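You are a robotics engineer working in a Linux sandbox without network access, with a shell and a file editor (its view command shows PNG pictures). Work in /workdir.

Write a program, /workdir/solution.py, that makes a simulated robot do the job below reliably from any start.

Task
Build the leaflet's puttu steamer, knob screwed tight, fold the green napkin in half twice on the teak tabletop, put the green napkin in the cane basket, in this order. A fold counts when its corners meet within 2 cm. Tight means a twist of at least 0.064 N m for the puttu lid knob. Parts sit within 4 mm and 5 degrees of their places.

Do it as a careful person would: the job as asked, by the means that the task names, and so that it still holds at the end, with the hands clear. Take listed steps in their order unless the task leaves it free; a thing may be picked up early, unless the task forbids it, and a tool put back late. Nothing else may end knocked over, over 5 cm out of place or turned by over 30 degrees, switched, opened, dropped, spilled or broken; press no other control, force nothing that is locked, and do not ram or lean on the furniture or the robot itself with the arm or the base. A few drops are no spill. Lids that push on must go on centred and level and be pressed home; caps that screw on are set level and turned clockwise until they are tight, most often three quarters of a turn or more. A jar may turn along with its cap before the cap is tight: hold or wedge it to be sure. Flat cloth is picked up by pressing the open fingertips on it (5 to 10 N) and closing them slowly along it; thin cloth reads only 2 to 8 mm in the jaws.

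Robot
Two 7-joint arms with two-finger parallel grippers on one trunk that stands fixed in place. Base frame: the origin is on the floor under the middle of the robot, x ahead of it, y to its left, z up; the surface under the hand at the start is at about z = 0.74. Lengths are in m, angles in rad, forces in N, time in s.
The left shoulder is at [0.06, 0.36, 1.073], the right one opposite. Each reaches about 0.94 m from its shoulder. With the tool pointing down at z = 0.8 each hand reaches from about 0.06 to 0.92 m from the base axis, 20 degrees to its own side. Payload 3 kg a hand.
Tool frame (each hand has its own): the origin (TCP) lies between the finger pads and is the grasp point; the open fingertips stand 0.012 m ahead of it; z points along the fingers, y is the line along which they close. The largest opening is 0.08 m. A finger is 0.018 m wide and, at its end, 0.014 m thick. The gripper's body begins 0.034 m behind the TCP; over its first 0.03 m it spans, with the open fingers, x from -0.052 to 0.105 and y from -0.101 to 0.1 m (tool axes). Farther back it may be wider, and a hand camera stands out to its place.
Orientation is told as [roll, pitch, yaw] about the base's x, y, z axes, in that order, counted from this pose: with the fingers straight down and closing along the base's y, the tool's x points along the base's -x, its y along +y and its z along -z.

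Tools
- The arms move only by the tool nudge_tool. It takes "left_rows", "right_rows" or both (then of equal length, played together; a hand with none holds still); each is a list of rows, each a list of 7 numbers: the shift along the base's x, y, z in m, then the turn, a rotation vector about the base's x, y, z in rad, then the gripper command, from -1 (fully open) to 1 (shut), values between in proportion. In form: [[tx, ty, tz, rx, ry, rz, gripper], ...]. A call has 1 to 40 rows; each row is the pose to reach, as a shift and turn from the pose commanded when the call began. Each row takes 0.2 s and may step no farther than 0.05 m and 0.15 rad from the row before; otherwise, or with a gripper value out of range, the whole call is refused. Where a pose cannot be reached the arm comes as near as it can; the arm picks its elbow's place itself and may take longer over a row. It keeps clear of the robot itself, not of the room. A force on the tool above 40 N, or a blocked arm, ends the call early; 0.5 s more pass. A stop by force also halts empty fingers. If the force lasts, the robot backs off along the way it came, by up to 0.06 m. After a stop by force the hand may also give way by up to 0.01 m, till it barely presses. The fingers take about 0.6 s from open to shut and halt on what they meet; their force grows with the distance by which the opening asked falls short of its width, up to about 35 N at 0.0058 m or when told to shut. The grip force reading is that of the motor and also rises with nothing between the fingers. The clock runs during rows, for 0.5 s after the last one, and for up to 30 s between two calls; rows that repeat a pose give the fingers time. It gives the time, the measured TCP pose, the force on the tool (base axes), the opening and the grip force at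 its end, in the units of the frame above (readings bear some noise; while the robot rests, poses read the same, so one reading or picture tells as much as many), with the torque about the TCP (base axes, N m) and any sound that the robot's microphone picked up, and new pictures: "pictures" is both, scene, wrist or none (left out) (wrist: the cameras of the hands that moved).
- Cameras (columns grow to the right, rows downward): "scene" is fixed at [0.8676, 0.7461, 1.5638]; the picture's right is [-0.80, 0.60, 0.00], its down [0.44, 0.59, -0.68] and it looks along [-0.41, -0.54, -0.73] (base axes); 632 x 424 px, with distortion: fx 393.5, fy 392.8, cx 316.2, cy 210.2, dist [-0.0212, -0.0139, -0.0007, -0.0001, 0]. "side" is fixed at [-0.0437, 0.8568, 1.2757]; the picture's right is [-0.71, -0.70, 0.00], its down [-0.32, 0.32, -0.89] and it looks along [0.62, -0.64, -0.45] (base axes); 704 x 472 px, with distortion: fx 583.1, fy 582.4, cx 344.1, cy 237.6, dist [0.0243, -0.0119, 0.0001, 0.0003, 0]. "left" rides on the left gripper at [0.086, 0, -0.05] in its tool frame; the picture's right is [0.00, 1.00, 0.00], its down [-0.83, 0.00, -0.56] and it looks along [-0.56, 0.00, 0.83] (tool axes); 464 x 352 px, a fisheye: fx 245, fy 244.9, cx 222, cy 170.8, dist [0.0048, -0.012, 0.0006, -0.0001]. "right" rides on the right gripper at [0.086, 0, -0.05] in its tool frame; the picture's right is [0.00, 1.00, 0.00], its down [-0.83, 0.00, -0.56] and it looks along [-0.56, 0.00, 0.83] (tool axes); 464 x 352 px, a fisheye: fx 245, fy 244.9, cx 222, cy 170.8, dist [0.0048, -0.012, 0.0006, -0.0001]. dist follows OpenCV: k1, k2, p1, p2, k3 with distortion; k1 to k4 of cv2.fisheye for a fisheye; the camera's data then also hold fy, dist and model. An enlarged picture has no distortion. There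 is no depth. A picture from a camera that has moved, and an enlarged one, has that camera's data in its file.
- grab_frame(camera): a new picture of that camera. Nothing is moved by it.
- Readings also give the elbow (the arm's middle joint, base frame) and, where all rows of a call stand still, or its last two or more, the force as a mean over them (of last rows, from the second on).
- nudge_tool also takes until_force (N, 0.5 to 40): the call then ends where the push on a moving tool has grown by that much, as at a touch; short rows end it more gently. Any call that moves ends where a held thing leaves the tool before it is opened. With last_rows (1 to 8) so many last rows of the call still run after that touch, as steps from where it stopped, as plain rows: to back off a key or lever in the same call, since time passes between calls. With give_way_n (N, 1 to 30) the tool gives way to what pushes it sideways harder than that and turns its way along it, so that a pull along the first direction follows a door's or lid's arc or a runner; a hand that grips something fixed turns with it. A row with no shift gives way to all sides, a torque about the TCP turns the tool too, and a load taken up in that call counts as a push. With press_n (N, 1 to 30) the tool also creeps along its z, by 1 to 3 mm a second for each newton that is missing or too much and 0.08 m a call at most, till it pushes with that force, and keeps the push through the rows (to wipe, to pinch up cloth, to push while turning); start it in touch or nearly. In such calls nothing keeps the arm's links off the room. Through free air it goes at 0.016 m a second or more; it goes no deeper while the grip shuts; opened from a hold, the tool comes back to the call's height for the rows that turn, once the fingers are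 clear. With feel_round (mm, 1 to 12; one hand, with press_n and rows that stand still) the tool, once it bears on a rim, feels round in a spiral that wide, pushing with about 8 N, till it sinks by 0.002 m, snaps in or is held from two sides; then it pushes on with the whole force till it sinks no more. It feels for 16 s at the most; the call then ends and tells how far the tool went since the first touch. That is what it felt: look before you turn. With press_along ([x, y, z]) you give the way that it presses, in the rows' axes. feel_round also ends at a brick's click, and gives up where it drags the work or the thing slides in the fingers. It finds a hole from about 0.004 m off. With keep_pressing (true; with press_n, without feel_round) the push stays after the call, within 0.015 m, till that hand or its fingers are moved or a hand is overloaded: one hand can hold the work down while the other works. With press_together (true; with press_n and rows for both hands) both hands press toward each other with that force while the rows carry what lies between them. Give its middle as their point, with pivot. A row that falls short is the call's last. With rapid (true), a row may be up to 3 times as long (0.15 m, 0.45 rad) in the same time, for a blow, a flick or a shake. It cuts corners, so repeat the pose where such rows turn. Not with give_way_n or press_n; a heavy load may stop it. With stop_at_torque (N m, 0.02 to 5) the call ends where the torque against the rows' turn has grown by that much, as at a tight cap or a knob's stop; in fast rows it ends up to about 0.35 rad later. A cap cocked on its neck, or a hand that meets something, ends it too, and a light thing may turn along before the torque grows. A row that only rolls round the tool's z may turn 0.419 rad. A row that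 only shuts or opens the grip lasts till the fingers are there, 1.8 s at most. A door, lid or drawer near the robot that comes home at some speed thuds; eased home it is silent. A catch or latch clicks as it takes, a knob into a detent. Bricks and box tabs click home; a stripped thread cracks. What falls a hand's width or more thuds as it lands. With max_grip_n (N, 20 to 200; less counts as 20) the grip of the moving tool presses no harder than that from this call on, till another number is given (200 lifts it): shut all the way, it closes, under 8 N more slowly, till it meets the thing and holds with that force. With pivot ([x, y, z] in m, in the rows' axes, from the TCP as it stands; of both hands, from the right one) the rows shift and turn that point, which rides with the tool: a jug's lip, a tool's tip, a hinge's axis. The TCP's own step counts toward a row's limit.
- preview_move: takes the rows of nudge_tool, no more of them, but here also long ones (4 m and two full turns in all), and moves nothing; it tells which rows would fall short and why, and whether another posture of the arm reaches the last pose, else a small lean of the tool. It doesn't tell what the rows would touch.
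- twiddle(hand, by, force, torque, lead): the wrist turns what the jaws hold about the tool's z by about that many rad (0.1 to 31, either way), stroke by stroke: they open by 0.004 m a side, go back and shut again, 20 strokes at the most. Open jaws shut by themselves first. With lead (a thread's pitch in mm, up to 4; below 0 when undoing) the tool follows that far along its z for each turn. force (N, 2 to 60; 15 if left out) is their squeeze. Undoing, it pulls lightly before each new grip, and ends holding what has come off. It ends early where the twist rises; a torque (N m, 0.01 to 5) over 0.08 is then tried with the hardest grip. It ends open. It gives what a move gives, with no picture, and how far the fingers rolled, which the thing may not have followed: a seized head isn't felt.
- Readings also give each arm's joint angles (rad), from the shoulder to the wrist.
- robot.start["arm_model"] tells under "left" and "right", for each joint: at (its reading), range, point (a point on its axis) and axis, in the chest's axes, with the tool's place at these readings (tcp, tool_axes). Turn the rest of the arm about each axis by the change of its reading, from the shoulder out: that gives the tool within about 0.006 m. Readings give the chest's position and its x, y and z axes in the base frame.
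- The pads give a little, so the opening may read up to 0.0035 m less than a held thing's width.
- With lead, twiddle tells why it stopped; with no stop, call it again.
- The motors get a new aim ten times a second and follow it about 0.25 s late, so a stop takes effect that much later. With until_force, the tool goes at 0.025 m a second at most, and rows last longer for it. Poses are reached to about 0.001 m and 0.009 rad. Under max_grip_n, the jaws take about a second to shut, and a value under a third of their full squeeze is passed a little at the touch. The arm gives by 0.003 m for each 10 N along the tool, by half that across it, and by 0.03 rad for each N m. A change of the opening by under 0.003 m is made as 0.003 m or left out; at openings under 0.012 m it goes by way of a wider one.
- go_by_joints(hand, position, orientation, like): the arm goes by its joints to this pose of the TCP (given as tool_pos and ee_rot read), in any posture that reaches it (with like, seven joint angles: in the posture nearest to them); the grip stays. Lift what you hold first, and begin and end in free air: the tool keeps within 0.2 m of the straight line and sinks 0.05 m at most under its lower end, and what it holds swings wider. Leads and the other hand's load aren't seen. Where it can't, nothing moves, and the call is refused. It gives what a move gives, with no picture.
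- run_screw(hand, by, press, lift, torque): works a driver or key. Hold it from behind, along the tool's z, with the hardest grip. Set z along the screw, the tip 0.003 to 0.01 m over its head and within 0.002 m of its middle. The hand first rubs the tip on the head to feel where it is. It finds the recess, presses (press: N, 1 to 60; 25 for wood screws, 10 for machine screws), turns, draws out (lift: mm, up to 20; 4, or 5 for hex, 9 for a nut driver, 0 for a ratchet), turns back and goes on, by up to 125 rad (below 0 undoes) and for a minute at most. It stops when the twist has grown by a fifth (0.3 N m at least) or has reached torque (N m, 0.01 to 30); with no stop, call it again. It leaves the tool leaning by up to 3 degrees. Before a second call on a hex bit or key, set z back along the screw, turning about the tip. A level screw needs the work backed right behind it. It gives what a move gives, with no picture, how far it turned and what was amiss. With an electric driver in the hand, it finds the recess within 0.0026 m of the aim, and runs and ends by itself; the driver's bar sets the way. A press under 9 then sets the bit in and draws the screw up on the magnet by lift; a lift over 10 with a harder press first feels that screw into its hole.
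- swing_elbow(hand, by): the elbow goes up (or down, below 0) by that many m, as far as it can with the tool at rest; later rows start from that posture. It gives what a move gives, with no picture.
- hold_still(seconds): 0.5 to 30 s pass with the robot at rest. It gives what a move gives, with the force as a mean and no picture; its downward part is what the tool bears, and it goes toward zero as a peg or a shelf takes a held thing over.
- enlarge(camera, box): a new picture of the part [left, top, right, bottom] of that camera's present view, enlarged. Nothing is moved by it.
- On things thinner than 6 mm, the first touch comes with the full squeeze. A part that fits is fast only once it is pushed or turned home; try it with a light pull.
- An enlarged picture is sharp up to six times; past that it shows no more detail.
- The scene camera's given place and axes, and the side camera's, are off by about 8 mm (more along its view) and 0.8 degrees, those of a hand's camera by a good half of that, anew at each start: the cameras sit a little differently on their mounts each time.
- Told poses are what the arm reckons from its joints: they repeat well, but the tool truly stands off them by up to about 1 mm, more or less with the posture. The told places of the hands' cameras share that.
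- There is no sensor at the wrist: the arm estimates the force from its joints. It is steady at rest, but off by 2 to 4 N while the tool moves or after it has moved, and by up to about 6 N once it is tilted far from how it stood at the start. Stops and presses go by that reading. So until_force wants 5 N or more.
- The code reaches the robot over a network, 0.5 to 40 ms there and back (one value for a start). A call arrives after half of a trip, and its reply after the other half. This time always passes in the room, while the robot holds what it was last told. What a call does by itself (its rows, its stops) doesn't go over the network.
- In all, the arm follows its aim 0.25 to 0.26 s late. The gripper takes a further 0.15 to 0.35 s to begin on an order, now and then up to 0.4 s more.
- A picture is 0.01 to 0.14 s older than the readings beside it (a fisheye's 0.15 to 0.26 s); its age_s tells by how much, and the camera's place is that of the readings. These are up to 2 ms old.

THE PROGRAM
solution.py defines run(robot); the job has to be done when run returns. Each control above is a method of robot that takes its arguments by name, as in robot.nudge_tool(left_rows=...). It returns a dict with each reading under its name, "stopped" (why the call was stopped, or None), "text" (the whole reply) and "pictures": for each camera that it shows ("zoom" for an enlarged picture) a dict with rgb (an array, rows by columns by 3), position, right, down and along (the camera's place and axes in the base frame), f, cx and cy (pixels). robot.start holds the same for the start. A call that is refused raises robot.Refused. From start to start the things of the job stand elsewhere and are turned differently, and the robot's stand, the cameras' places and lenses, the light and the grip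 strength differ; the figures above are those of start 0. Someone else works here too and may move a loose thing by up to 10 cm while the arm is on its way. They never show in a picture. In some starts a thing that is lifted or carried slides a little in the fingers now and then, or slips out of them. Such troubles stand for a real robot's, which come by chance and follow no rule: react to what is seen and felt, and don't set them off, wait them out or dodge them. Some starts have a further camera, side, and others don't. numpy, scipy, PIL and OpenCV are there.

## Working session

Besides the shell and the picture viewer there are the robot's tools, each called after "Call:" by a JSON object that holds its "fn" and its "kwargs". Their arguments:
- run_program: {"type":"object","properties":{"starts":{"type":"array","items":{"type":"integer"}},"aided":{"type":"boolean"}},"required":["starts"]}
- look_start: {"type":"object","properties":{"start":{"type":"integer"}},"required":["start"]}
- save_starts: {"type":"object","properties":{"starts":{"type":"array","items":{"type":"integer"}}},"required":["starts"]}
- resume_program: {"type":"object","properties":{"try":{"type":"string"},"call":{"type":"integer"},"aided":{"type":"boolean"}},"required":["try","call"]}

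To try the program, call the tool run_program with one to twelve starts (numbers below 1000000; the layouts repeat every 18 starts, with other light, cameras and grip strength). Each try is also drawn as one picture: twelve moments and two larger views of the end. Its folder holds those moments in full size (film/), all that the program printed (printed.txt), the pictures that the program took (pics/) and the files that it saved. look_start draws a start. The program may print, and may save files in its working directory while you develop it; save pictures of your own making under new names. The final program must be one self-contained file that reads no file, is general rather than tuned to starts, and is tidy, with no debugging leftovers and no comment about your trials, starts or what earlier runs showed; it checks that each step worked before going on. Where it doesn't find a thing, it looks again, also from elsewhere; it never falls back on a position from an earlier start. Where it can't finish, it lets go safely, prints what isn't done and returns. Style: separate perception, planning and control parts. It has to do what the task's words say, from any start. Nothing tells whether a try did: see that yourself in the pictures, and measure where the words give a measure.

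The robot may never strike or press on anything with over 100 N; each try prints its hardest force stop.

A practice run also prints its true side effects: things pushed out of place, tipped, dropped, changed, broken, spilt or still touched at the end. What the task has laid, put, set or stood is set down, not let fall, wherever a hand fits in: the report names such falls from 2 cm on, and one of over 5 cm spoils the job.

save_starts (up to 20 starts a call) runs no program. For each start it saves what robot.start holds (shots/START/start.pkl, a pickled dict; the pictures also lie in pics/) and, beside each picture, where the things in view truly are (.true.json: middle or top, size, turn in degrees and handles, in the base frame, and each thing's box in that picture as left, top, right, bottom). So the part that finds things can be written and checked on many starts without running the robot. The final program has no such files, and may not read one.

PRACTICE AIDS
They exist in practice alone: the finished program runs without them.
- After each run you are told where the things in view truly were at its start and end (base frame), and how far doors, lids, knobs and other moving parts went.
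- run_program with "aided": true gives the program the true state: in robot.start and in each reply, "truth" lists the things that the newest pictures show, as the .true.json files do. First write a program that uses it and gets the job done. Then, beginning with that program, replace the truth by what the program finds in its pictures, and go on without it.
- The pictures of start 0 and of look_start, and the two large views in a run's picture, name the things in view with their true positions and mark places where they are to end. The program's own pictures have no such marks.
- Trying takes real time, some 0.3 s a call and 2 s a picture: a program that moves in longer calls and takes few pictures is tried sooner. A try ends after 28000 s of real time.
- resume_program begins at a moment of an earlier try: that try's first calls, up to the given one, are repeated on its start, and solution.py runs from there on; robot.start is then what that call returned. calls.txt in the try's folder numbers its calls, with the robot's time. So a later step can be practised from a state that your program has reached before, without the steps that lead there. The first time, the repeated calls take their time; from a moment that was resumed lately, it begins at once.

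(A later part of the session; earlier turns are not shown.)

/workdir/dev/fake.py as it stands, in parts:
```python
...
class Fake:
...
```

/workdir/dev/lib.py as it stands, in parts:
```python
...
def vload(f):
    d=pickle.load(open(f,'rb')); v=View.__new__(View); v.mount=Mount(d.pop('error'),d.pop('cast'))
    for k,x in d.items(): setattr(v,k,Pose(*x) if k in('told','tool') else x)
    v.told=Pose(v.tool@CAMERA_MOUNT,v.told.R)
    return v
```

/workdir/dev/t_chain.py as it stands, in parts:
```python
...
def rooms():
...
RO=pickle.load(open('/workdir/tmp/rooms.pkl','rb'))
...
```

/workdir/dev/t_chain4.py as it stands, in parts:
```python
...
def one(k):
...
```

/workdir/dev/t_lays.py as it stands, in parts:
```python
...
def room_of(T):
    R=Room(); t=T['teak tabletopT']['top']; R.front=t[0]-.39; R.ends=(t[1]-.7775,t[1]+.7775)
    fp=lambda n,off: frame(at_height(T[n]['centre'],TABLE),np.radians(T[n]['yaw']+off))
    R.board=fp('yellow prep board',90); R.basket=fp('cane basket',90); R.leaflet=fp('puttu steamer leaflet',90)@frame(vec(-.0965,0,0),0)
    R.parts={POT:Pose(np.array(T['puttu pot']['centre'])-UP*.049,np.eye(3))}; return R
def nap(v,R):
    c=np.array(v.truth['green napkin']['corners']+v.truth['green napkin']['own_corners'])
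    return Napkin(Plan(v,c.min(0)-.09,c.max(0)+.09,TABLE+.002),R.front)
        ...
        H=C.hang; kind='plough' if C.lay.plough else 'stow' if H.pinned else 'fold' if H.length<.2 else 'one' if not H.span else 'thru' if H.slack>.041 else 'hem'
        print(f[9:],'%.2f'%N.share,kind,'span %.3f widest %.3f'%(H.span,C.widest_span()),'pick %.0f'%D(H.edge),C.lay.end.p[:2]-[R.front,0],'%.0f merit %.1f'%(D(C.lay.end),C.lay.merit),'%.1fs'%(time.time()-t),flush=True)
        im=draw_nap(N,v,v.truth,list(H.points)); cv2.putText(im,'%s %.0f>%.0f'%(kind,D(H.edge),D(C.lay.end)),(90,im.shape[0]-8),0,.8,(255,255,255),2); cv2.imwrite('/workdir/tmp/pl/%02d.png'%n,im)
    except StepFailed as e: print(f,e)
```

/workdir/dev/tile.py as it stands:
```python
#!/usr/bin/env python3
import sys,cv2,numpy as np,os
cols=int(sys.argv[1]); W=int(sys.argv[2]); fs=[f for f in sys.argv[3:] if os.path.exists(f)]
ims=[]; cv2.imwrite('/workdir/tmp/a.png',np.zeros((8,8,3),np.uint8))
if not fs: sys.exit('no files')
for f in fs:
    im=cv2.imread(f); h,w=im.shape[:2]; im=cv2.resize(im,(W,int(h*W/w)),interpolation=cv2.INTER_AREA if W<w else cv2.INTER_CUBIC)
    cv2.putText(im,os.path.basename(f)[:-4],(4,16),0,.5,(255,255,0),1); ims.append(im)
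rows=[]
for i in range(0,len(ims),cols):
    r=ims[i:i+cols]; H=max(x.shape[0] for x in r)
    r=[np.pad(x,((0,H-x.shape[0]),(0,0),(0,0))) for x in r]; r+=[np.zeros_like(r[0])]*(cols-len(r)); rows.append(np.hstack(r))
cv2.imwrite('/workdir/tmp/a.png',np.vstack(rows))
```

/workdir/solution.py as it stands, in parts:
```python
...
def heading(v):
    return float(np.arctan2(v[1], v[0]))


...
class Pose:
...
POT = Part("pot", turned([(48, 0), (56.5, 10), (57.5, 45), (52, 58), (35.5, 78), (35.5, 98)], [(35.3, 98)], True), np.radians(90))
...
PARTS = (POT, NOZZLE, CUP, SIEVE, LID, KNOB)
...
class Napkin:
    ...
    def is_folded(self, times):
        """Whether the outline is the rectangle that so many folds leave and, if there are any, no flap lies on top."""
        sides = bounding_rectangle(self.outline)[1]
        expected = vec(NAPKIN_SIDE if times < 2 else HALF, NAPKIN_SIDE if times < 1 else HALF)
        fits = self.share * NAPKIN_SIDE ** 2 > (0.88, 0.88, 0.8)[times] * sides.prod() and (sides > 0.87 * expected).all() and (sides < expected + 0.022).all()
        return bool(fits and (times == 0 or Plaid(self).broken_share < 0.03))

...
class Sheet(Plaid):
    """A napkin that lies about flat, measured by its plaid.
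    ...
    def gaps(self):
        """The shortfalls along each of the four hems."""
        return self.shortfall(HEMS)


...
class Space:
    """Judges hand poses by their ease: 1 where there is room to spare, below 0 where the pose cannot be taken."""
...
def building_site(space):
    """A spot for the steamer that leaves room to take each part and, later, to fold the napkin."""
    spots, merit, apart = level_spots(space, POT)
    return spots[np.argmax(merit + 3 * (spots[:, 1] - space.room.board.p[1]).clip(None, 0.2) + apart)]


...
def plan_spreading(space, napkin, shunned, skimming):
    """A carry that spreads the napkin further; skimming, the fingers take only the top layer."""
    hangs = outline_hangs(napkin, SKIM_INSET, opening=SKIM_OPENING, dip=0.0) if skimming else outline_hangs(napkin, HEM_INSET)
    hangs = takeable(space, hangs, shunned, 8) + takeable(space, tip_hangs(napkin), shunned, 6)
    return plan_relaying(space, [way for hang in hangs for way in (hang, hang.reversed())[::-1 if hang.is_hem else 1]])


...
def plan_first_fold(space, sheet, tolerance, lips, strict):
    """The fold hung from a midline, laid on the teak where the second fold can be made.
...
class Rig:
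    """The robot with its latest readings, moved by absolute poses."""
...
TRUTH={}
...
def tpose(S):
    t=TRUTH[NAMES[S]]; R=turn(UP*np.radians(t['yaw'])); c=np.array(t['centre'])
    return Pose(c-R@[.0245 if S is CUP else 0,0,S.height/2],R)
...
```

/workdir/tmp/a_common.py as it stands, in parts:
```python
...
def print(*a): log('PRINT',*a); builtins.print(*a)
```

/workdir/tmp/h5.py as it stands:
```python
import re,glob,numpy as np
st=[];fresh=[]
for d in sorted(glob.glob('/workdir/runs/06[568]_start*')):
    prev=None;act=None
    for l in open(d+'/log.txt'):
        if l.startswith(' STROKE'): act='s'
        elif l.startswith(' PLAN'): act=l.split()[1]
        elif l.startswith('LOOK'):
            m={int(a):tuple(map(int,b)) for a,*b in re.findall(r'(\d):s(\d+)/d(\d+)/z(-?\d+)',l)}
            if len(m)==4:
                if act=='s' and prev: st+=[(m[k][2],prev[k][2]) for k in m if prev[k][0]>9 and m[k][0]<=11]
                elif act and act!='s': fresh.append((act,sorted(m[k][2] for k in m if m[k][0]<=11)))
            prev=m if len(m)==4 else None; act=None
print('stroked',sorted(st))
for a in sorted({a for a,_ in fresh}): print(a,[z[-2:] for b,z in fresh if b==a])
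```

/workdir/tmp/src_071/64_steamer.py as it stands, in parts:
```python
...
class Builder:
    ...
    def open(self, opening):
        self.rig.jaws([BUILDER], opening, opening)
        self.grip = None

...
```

View /workdir/tmp/a.png

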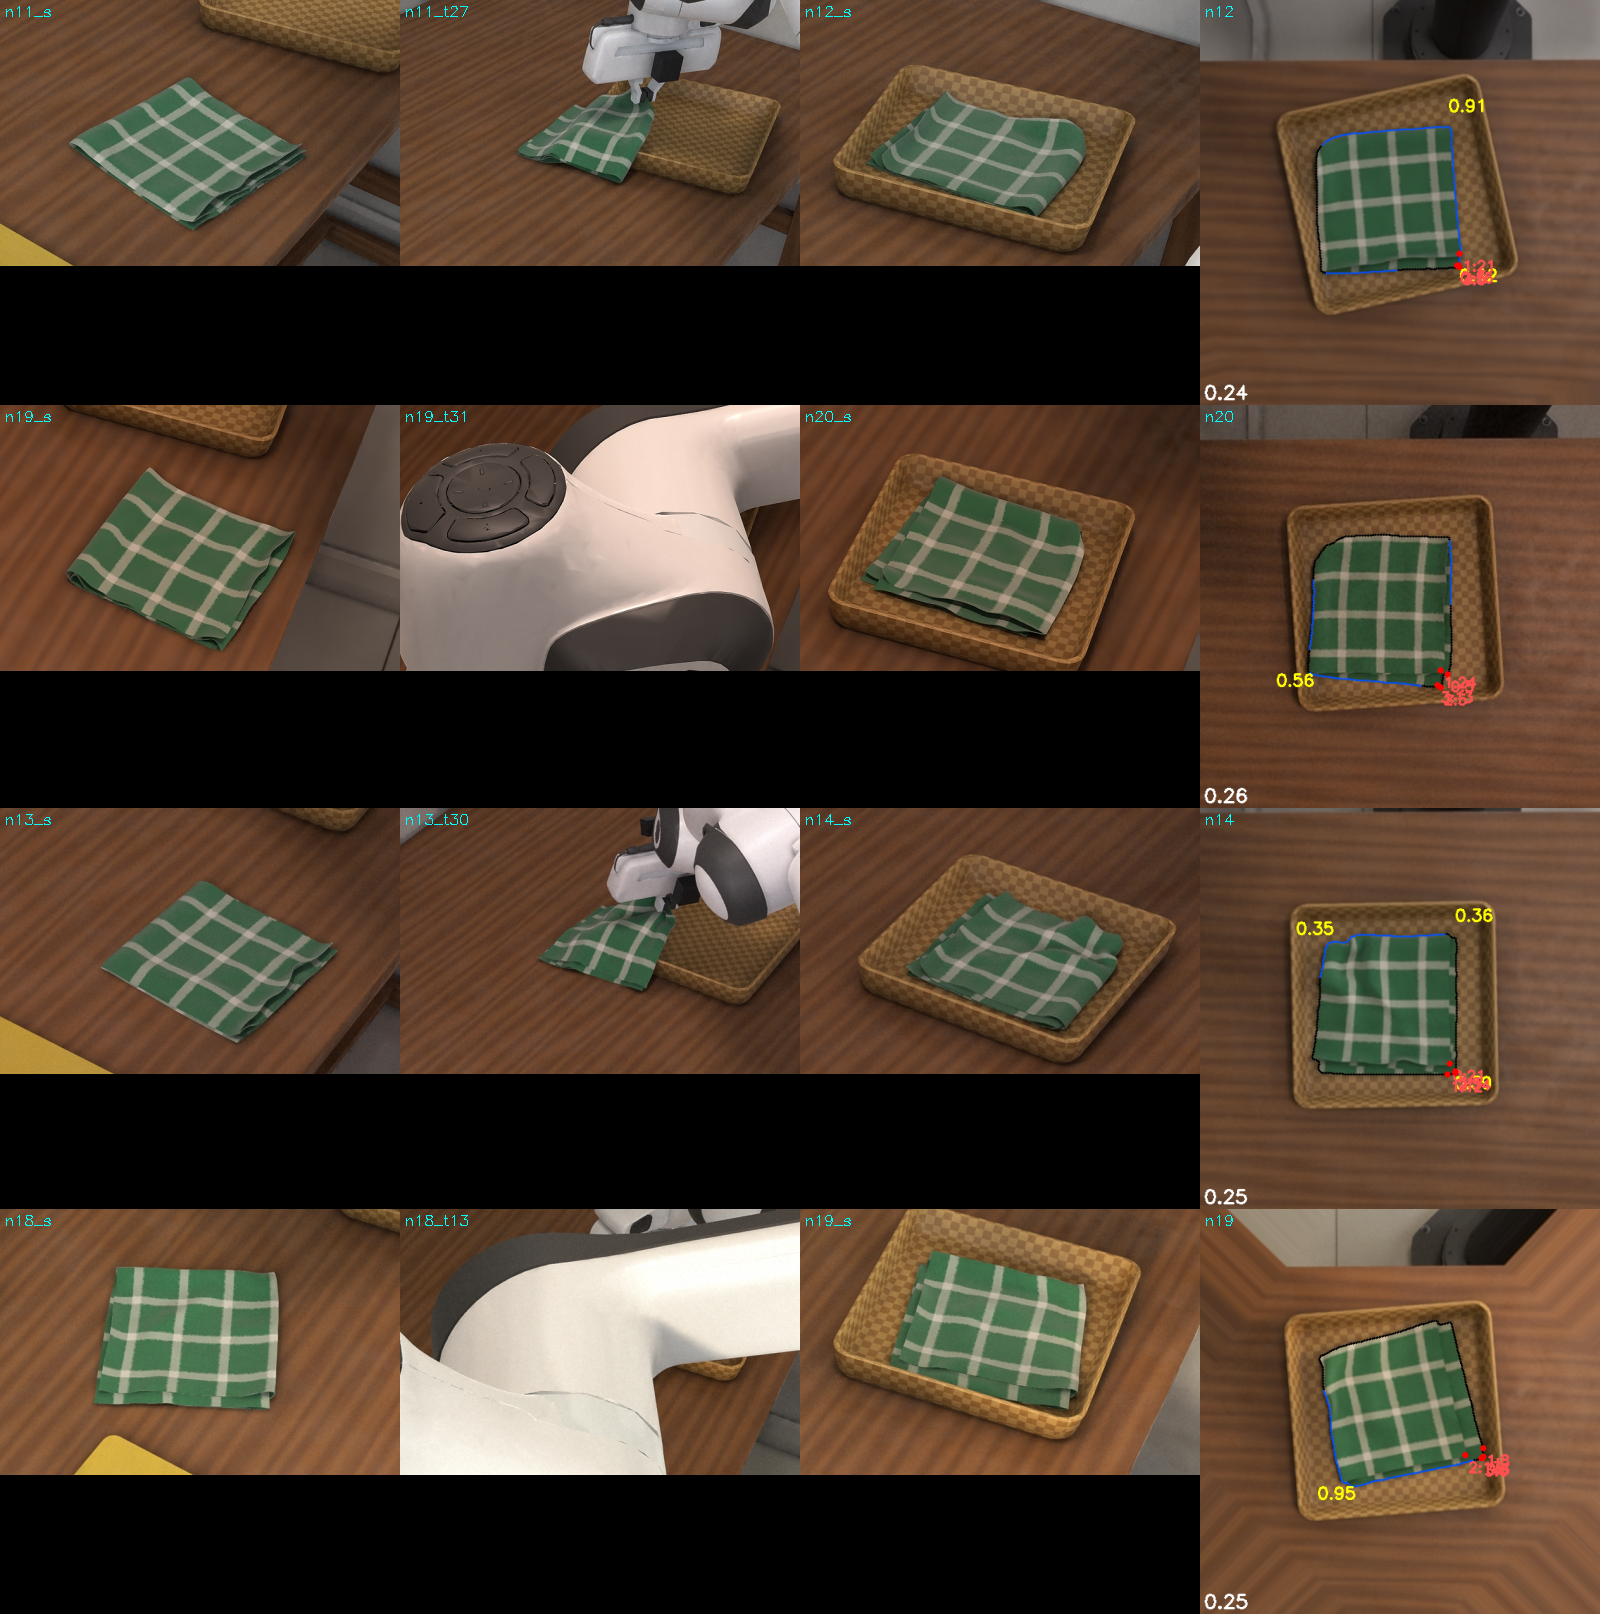

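```bash
cd /workdir; grep -n -B12 -A2 "refused" runs/071_start291/trace.txt 2>/dev/null | cut -c1-220 | head -30; grep -n -B8 "refused" runs/071_start291/log.txt | cut -c1-200 | head -20; sed -n 1,143p src/47_spreading.py; sed -n 1,14p dev/t_chain4.py
```

```text
11-  #59 t=132.9 nudge_tool stopped in row 3 (left hand): the force on the tool changed by as much as was asked; the commanded pose now lies on the row's line, as far along as the tool got
12-  taut 0.156 -> 0.156
13-LOOK n03 0.70 f0 0 [371, 272]  #71 t152 real 380
14- PLAN hem span 0.157 89>180 [172, 86] run 0.43  lr
15-  pinch [0.004, 0.002] z [-1.4, 0.1] #79
16-  #80 t=176.8 nudge_tool right hand out of reach, approached as far as the arm can: row 6 (row 6: the arm would meet the other arm; short by 0.027 m and 0.017 rad)
17-  #81 t=177.9 nudge_tool right hand out of reach, approached as far as the arm can: row 3 (row 3: the arm would meet the other arm; short by 0.016 m and 0.07 rad)
18-  #83 t=180.5 nudge_tool right hand out of reach, approached as far as the arm can: row 2 (row 2: the arm would meet the other arm; short by 0.01 m and 0.0 rad)
19:PRINT nudge_tool was refused: row 1 steps farther than a row can; nothing moved
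# ---------------------------------------------------------------------------
# Planning: spreading the napkin
# ---------------------------------------------------------------------------

HEM_INSET, OVERHANG = 0.013, 0.05
SKIM_INSET, SKIM_OPENING = 0.038, 0.042
HEM_HANG_LENGTH = NAPKIN_SIDE - 0.025
FLAT_ENOUGH, WIDEST_FLAP, STROKE_HEIGHT = 0.011, 0.06, 0.0035


def outline_hangs(napkin, inset, **details):
    """Hangs from pairs of points near the outline, the most promising first.

    The best pair lies on one hem, far apart and clear of the corners, which keep a crease where they are pinched.
    """
    step = 8
    hem = napkin.hem
    near_hem = ndimage.uniform_filter1d(ndimage.maximum_filter1d(hem * 1.0, 11, mode="wrap"), 21, mode="wrap")[::step]
    points = (napkin.outline + inset * np.cross(UP, napkin.tangents))[::step]
    corners = np.array([tip.p for tip in napkin.tips if tip.may_be_corner] + [UP])
    to_corner = norm(points[:, None] - corners).min(axis=1)
    worth = 0.4 * near_hem - 30 * (OVERHANG - 0.008 - to_corner).clip(0)
    cloth = napkin.plan.grid[napkin.mask][::97]
    found = []
    for i, j in itertools.permutations(range(len(points)), 2):
        span, steps = norm(points[j] - points[i]), (j - i) * step % len(hem)
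        if not NARROWEST_SPAN < span < WIDEST_SPAN - 0.05:
            continue
        behind = np.mean(np.cross(points[j] - points[i], cloth - points[i])[:, 2] > 0)
        straight = steps * OUTLINE_STEP < 1.15 * span
        along_hem = straight * np.take(hem, i * step + np.arange(steps), mode="wrap").mean()
        if behind > 0.3:
            width = min(span + 0.18, NAPKIN_SIDE) if along_hem > 0.5 else NAPKIN_SIDE
            overhangs = np.minimum(to_corner[[j, i]], 0.12)
            hang = hang_between(points[j], points[i], HEM_HANG_LENGTH + HEM_INSET - inset, width, offset=(overhangs[0] - overhangs[1]) / 2,
                                slack=0.04 if along_hem > 0.5 else WIDEST_SPAN - span, **details)
            found.append((worth[i] + worth[j] + along_hem * np.interp(span, (0.11, 0.2), (0, 1)) + 3 * min(span, 0.26) + 0.6 * behind, hang))
    return [hang for _, hang in sorted(found, key=lambda entry: -entry[0])]


def tip_hangs(napkin):
    """Hangs from one point that sticks out, the farthest first."""
    tips = sorted(napkin.tips, key=lambda tip: -norm(tip.p - napkin.middle))
    return [Hang(frame(at_height(tip.p + 0.03 * tip.inward, TABLE), heading(-tip.inward) + angle), 0.0, 0.42, 0.22)
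            for angle in (0, np.pi / 2) for tip in tips]


def hem_hangs(sheet):
    """Hangs from the hems of a spread napkin whose faults lie underneath, the most promising first.

    A flipped lay brings the faults to the top, where they can be stroked out; any other can only open those that trail.
    """
    faults = sheet.gaps > FLAT_ENOUGH
    found = []
    for k, (start, end) in enumerate(HEMS[:, [0, -1]]):
        outward, onward = unit(start + end), unit(end - start)
        for overhangs in itertools.product(OVERHANG + vec(0, 0.02, 0.04), repeat=2):
            ends = np.array([end - overhangs[0] * onward, start + overhangs[1] * onward])
            on_flaps = (sheet.shortfall(ends + np.outer((0.012, -0.012), onward)) - 0.008).clip(0, 0.012).sum()
            ends -= np.outer(HEM_INSET + sheet.shortfall(ends), outward)
            hang = hang_between(*sheet.place(ends), HEM_HANG_LENGTH, NAPKIN_SIDE, offset=(overhangs[0] - overhangs[1]) / 2)
            worth = -60 * on_flaps - 10 * sum(overhangs) - 0.3 * abs(hang.edge.R[1, 0])
            found += [(worth + faults[k - 2].sum() / max(faults.sum(), 1), hang), (worth + 0.9, hang.reversed())]
    return [hang for _, hang in sorted(found, key=lambda entry: -entry[0])]


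def takeable(space, hangs, shunned, count):
    """So many of the hangs, unlike each other and the shunned ones, as the hands can pinch."""
    chosen = []
    for start in range(0, min(len(hangs), 900), 150):
        batch = hangs[start:start + 150]
        for hang, ease in zip(batch, best_pick_eases(space, batch)):
            is_new = all(hang.apart(known) > 0.035 or hang.flipped != known.flipped for known in chosen)
            if ease > 0.15 and is_new and all(hang.apart(known) > 0.06 for known in shunned):
                chosen.append(hang)
                if len(chosen) == count:
                    return chosen
    return chosen


def plan_relaying(space, hangs, plough_only=False):
    """The first of the hangs that can be laid out, with its trailing hem and a midline where they can be taken next."""
    room = space.room

    def lays(hang):
        plain = table_lays(room, hang, 0.03, False)
        return plain * (not plough_only) + ploughing(room, hang, plain, 1.0 if hang.is_hem else 0.3)

    def sequel(hang, options):
        def ease(ahead, aside, angle, **details):
            lines = [replace(hang, edge=lay.end @ frame(vec(ahead, aside, 0), angle), **details) for lay in options]
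            return best_pick_eases(space, lines).clip(0, 0.4) / 0.4

        merits = 2 * ease(0.025 - hang.length, hang.offset, np.pi, span=0.24)
        if hang.flipped:
            merits += sum(0.5 * ease(way, 0, 0, dip=hang.rake, opening=PARTING) for way in (0.035, 0.055))
        if hang.is_hem:
            across, lengthwise = (ease(0.035 - HALF, hang.offset, angle, span=NAPKIN_SIDE - 0.036, opening=0.065) for angle in (0, np.pi / 2))
            merits += 2 * across + lengthwise
        return merits

    return first_feasible(space, hangs, lays, sequel)


def plan_spreading(space, napkin, shunned, skimming):
    """A carry that spreads the napkin further; skimming, the fingers take only the top layer."""
    hangs = outline_hangs(napkin, SKIM_INSET, opening=SKIM_OPENING, dip=0.0) if skimming else outline_hangs(napkin, HEM_INSET)
    hangs = takeable(space, hangs, shunned, 8) + takeable(space, tip_hangs(napkin), shunned, 6)
    return plan_relaying(space, [way for hang in hangs for way in (hang, hang.reversed())[::-1 if hang.is_hem else 1]])


def plan_smoothing(space, sheet, shunned):
    hangs = takeable(space, hem_hangs(sheet), shunned, 10)
    return plan_relaying(space, hangs, plough_only=True) or plan_relaying(space, hangs)


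def stroke_lines(sheet):
    """The lines (from, to) along which a finger can push open what is turned over at the napkin's rim."""
    lines = []
    for point in HEMS[:, :-1].reshape(-1, 2):
        outward = unit(np.trunc(point / (HALF - 0.001)))
        is_corner, lack = bool(outward.all()), sheet.lack(point)
        gap = norm(lack) * (lack @ outward > 0)
        if FLAT_ENOUGH + (-0.002 if is_corner else 0.002) < gap < WIDEST_FLAP:
            way = unit(lack * (gap > 0) + 0.008 * outward)
            lines.append(sheet.place(point - 0.005 * outward + np.outer((-0.03 - 2 * max(gap, 0.008), 0.016), way)))
    return lines


def plan_stroke(space, line, last_hand):
    """The hand and the two ends of its path for a stroke just over the cloth, or None."""
    ahead, ranked = unit(line[1] - line[0]), []
    height = space.room.floor(np.linspace(*line, 5)[:, None] + ring(0.018, 0, 8)).max() + STROKE_HEIGHT
    for hand, yaw, rake in itertools.product(HANDS, np.arange(8) * np.pi / 4, (0.0, RAKE)):
        tool = Pose(np.zeros(3), turn(rake * np.cross(ahead, UP)) @ pointing_down(heading(ahead) + yaw))
        tips = tool @ np.array(list(itertools.product((-0.009, 0.009), (-0.014, 0.014), (FINGERTIP,))))
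        poses = [tool.shifted(at_height(point, height - tips[:, 2].min())) for point in np.linspace(*line, 3)]
        ease = space.path_ease({hand: poses}, 0.0)
        if ease > 0.1:
            ranked.append((min(ease, 0.6) + 0.25 * (hand == last_hand) - 0.1 * abs(np.sin(2 * yaw)) - 0.2 * rake - 0.03 * tool.R[0, 0], hand, poses[::2]))
    return max(ranked, key=lambda entry: entry[0])[1:] if ranked else None


exec(open('/workdir/dev/t_chain.py').read().split("def one(k)")[0])
ISheet.gaps=property(lambda s:np.full((4,6),.004)+np.array([0,s.faults[0]*.02,0,0])[:,None])
ISheet.shortfall=lambda s,c:np.zeros(np.shape(c)[:-1])+.003
def nap(end,l,w):
    N=INap(end,l,w); N.middle=N.outline.mean(0); return N
def irons(S,N,folds): return ' i'+''.join(list(sd)[0][0]+('%.1f'%h.splays[0] if h.splays[0] else '') for h,sd in plan_ironing(S,N,folds))
def one(k):
    T=RO[k]; R=room_of(T); arms=Rig(FakeRobot(0)).arms
    R.parts={POT:Pose(at_height(R.board.p+vec(.0,.25,0),TABLE),np.eye(3))}; S=Space(arms,R)
    lane=(R.basket.p[1]+R.board.p[1])/2; out=['%2d %.3f'%(k,R.front)]
    h=hang_between(vec(R.front+.12,lane-.125,0),vec(R.front+.12,lane+.125,0),HEM_HANG_LENGTH,NAPKIN_SIDE)
    C=plan_relaying(S,[h.reversed()],True) or plan_relaying(S,[h.reversed()]) or plan_relaying(S,[h]); out.append(show('hem',C,R)+(' fl' if C and C.hang.flipped else ''))
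    if C is None: return ' '.join(out)
    lips=[C.lay.end@vec(.03,w*.18,0) for w in (1,-1)]
```

```bash
cd /workdir; python dev/tile.py 5 320 runs/071_start272/n{02,04,06,08,12}.png runs/071_start275/n{07,08,12,16,18}.png runs/071_start291/n{03,07,08,10,13}.png
```

```text
(no output)
```

View /workdir/tmp/a.png

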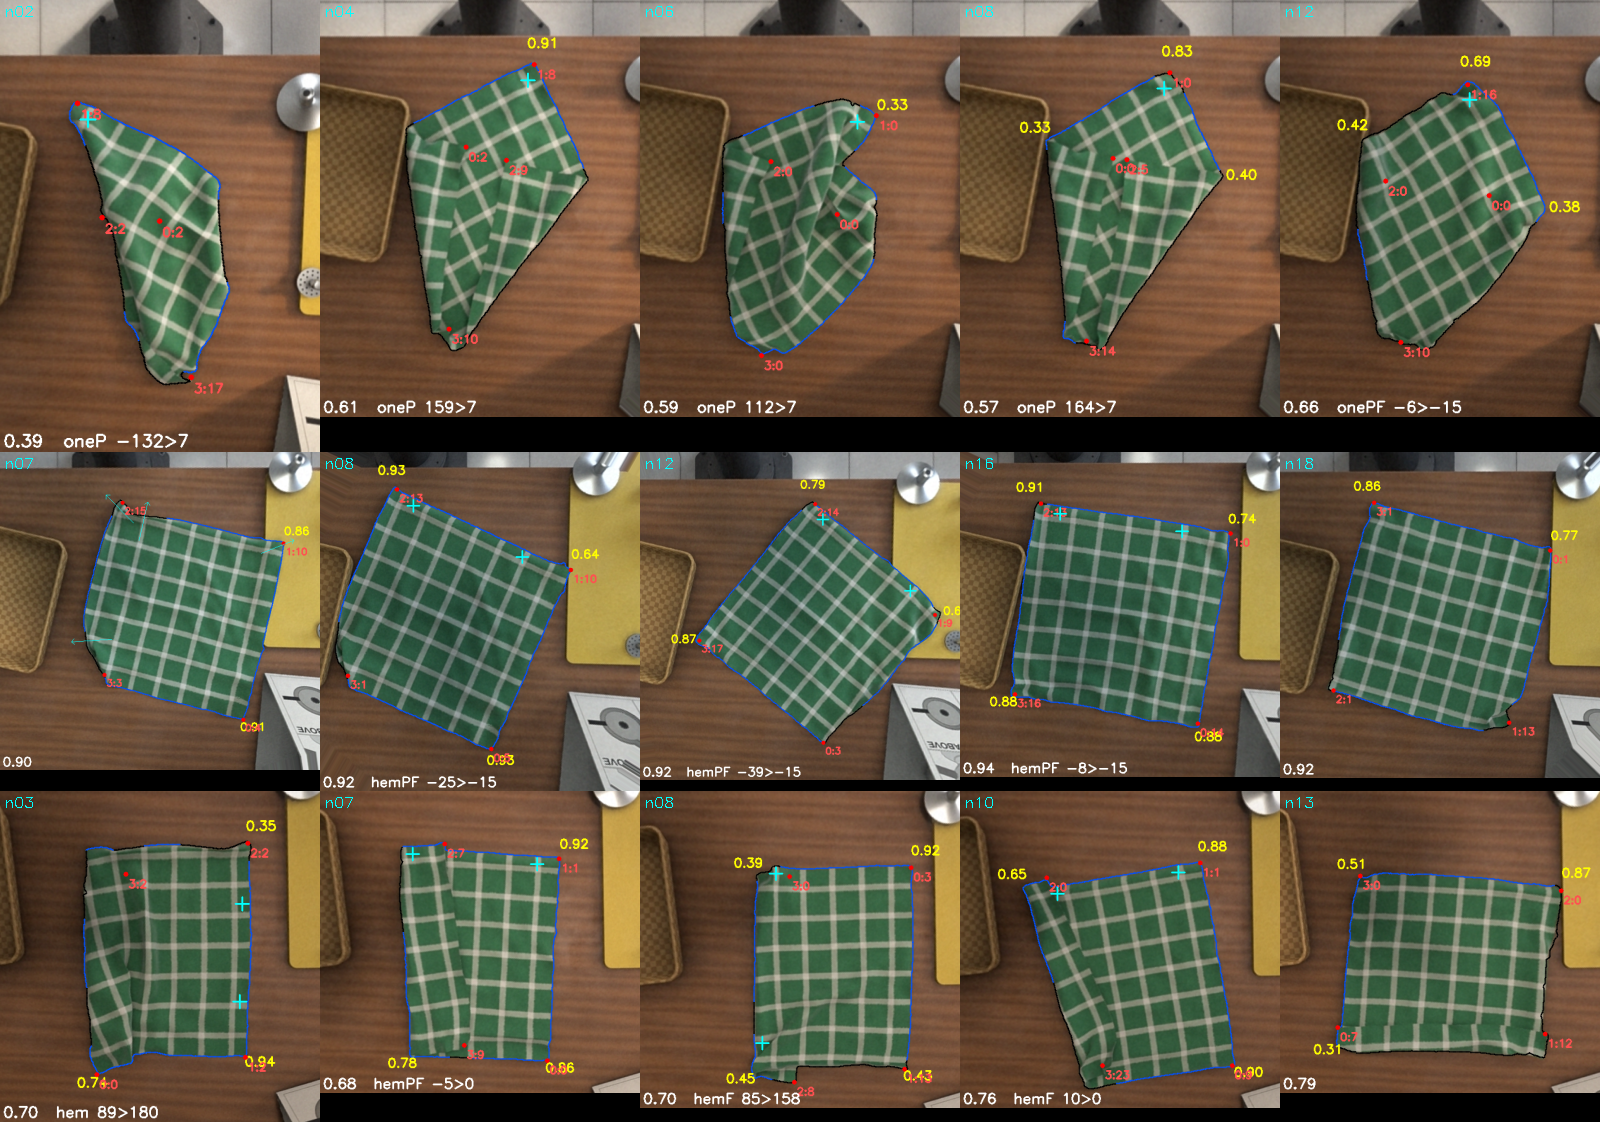

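```bash
cd /workdir; grep -n "def keep" -A8 dev/dbg.py; grep -n "vw" tmp/dry.py tmp/h5.py | head; cat > tmp/t_s71.py <<'EOF'
exec(open('/workdir/dev/t_chain4.py').read().split("def one(k):\n    T=RO")[0])
import pickle
def load(s,n):
    v=pickle.load(open('/workdir/runs/071_start%d/n%02d.vw'%(s,n),'rb'))
    return v
print(type(load(272,4)))
EOF
python tmp/t_s71.py; cat tmp/dry.py | head -30; sed -n 1,12p dev/t_chain.py
```

```text
20:def keep(name,v):
21-    v=pickle.loads(pickle.dumps({k:(x.p,x.R) if isinstance(x,Pose) else x for k,x in vars(v).items() if k not in('raw_colours','hidden','mount')}|{'error':v.mount.error,'cast':v.mount.cast,'truth':dict(TRUTH)}))
22-    pickle.dump(v,open(name+'.vw','wb'))
23-def _project(c,P):
24-    A=np.array([c['right'],c['down'],c['along']]); q=(np.array(P)-c['position'])@A.T
25-    return np.stack([c['cx']+c['f']*q[:,0]/q[:,2],c['cy']+c['f']*q[:,1]/q[:,2]],1)
26-_cams={}
27-def zoom_at(g,name,P,rad,cam='scene'):
28-    if cam not in _cams: _cams[cam]=g.robot.start['pictures'].get(cam) or g.call('grab_frame',camera=cam)['pictures'][cam]
tmp/dry.py:8:    F.view=v=vload('/workdir/runs/%s.vw'%next(files)); TRUTH.update(v.truth); vars(P.room).update(vars(room_of(TRUTH))); N=nap(v,P.room); P.room.napkin=N.outline[::10]
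<class 'dict'>
import os; os.makedirs('/workdir/tmp/dry',exist_ok=True); os.chdir('/workdir/tmp/dry')
exec(open('/workdir/solution.py').read()); exec(open('/workdir/dev/fake.py').read())
src=open('/workdir/dev/lib.py').read(); exec(src[src.index('def vload'):])
src=open('/workdir/dev/t_lays.py').read(); exec(src[src.index('def room_of'):src.index('src=open')])
files=iter(['046_start145/n0%d'%i for i in (1,2,3,4,5,6)])
P=Pilot(Fake(9)); P.rig.ncall=0
def see(F,points):
    F.view=v=vload('/workdir/runs/%s.vw'%next(files)); TRUTH.update(v.truth); vars(P.room).update(vars(room_of(TRUTH))); N=nap(v,P.room); P.room.napkin=N.outline[::10]
    P.look(P.room.napkin,.07,(.52,.46),(1.5,1.35,1.2)); return N
Folder.see=see; P.room.napkin=np.ones((3,3)); find_basket=lambda v:P.room.basket
F=Folder(P); _c=green_share; green_share=lambda *a:_c(*a)*0
for i in range(6):
    try: print(F.advance())
    except StepFailed as e: print(e)
# ideal planning chain per layout
exec(open('/workdir/dev/t_lays.py').read().split("if __name__")[0])
def rooms():
    out={}
    for f in sorted(glob.glob('/workdir/runs/04[2-9]_start*/')+glob.glob('/workdir/runs/03[9]_start*/')):
        k=int(f.split('start')[1][:-1])%18
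        for g in sorted(glob.glob(f+'*.vw'))[::-1]:
            if k in out: break
            T=pickle.load(open(g,'rb'))['truth']
            if all(n in T for n in('teak tabletopT','yellow prep board','cane basket','puttu steamer leaflet','puttu pot')): out[k]=T
    return out
if not os.path.exists('/workdir/tmp/rooms.pkl'): pickle.dump(rooms(),open('/workdir/tmp/rooms.pkl','wb'))
```

```bash
cd /workdir; cat > tmp/t_s71.py <<'EOF'
import os,sys,time; os.chdir('/workdir/tmp/dry')
exec(open('/workdir/solution.py').read()); exec(open('/workdir/dev/fake.py').read())
src=open('/workdir/dev/lib.py').read(); exec(src[src.index('def vload'):])
src=open('/workdir/dev/t_lays.py').read(); exec(src[src.index('def room_of'):src.index('src=open')])
RO=pickle.load(open('/workdir/tmp/rooms.pkl','rb')); arms=Rig(Fake(9)).arms
D=lambda q:np.degrees(heading(q.R[:,0]))
def one(a):
    s,n,bare=a
    v=vload('/workdir/runs/071_start%d/n%02d.vw'%(s,n)); R=room_of({**RO[s%18],**v.truth}); TRUTH.update(v.truth)
    R.parts={S:tpose(S) for S in (PARTS if not bare else [POT])}; R.parts[POT]=Pose(building_site(Space(arms,R)),np.eye(3)); N=nap(v,R); S=Space(arms,R); t=time.time()
    if N.is_folded(0): sh=Sheet(N); C=plan_first_fold(S,sh,.013,[],False); x=str(np.round(1000*sh.gaps.max(1)))
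    else: C=plan_spreading(S,N,[],False); x=''
    return s,n,bare,x,C and ('span %.3f'%C.hang.span,'%.0f>%.0f'%(D(C.hang.edge),D(C.lay.end)),C.hang.flipped,C.lay.plough),round(time.time()-t)
import multiprocessing as mp
for r in mp.Pool(2).imap(one,[(s,n,b) for s,n in [(272,4),(272,12),(275,16)] for b in (0,1)]): print(r,flush=True)
EOF
time python tmp/t_s71.py
```

```text
Traceback (most recent call last):
  File "/workdir/tmp/t_s71.py", line 15, in <module>
    for r in mp.Pool(2).imap(one,[(s,n,b) for s,n in [(272,4),(272,12),(275,16)] for b in (0,1)]): print(r,flush=True)
                                                                                                   ~~~~~^^^^^^^^^^^^^^
TypeError: print() got an unexpected keyword argument 'flush'
Exception ignored in: <function Pool.__del__ at 0x7fc464f116c0>
Traceback (most recent call last):
OSError: [Errno 9] Bad file descriptor

real	0m8.949s
user	0m16.368s
sys	0m0.540s
```

```bash
cd /workdir; sed -i 's/: print(r,flush=True)/: builtins.print(r,flush=True)/' tmp/t_s71.py; time python tmp/t_s71.py
```

```text
(272, 4, 0, '', ('span 0.000', '-21>-15', True, True), 9)
(272, 4, 1, '', ('span 0.143', '115>135', False, False), 2)
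(272, 12, 0, '', ('span 0.000', '132>-15', True, True), 8)
(272, 12, 1, '', ('span 0.195', '115>135', False, False), 3)
(275, 16, 0, '[7. 8. 8. 8.]', ('span 0.315', '-9>-83', False, False), 14)
(275, 16, 1, '[7. 8. 8. 8.]', ('span 0.315', '-9>-83', False, False), 12)
real	0m25.361s
user	0m47.741s
sys	0m0.644s
```

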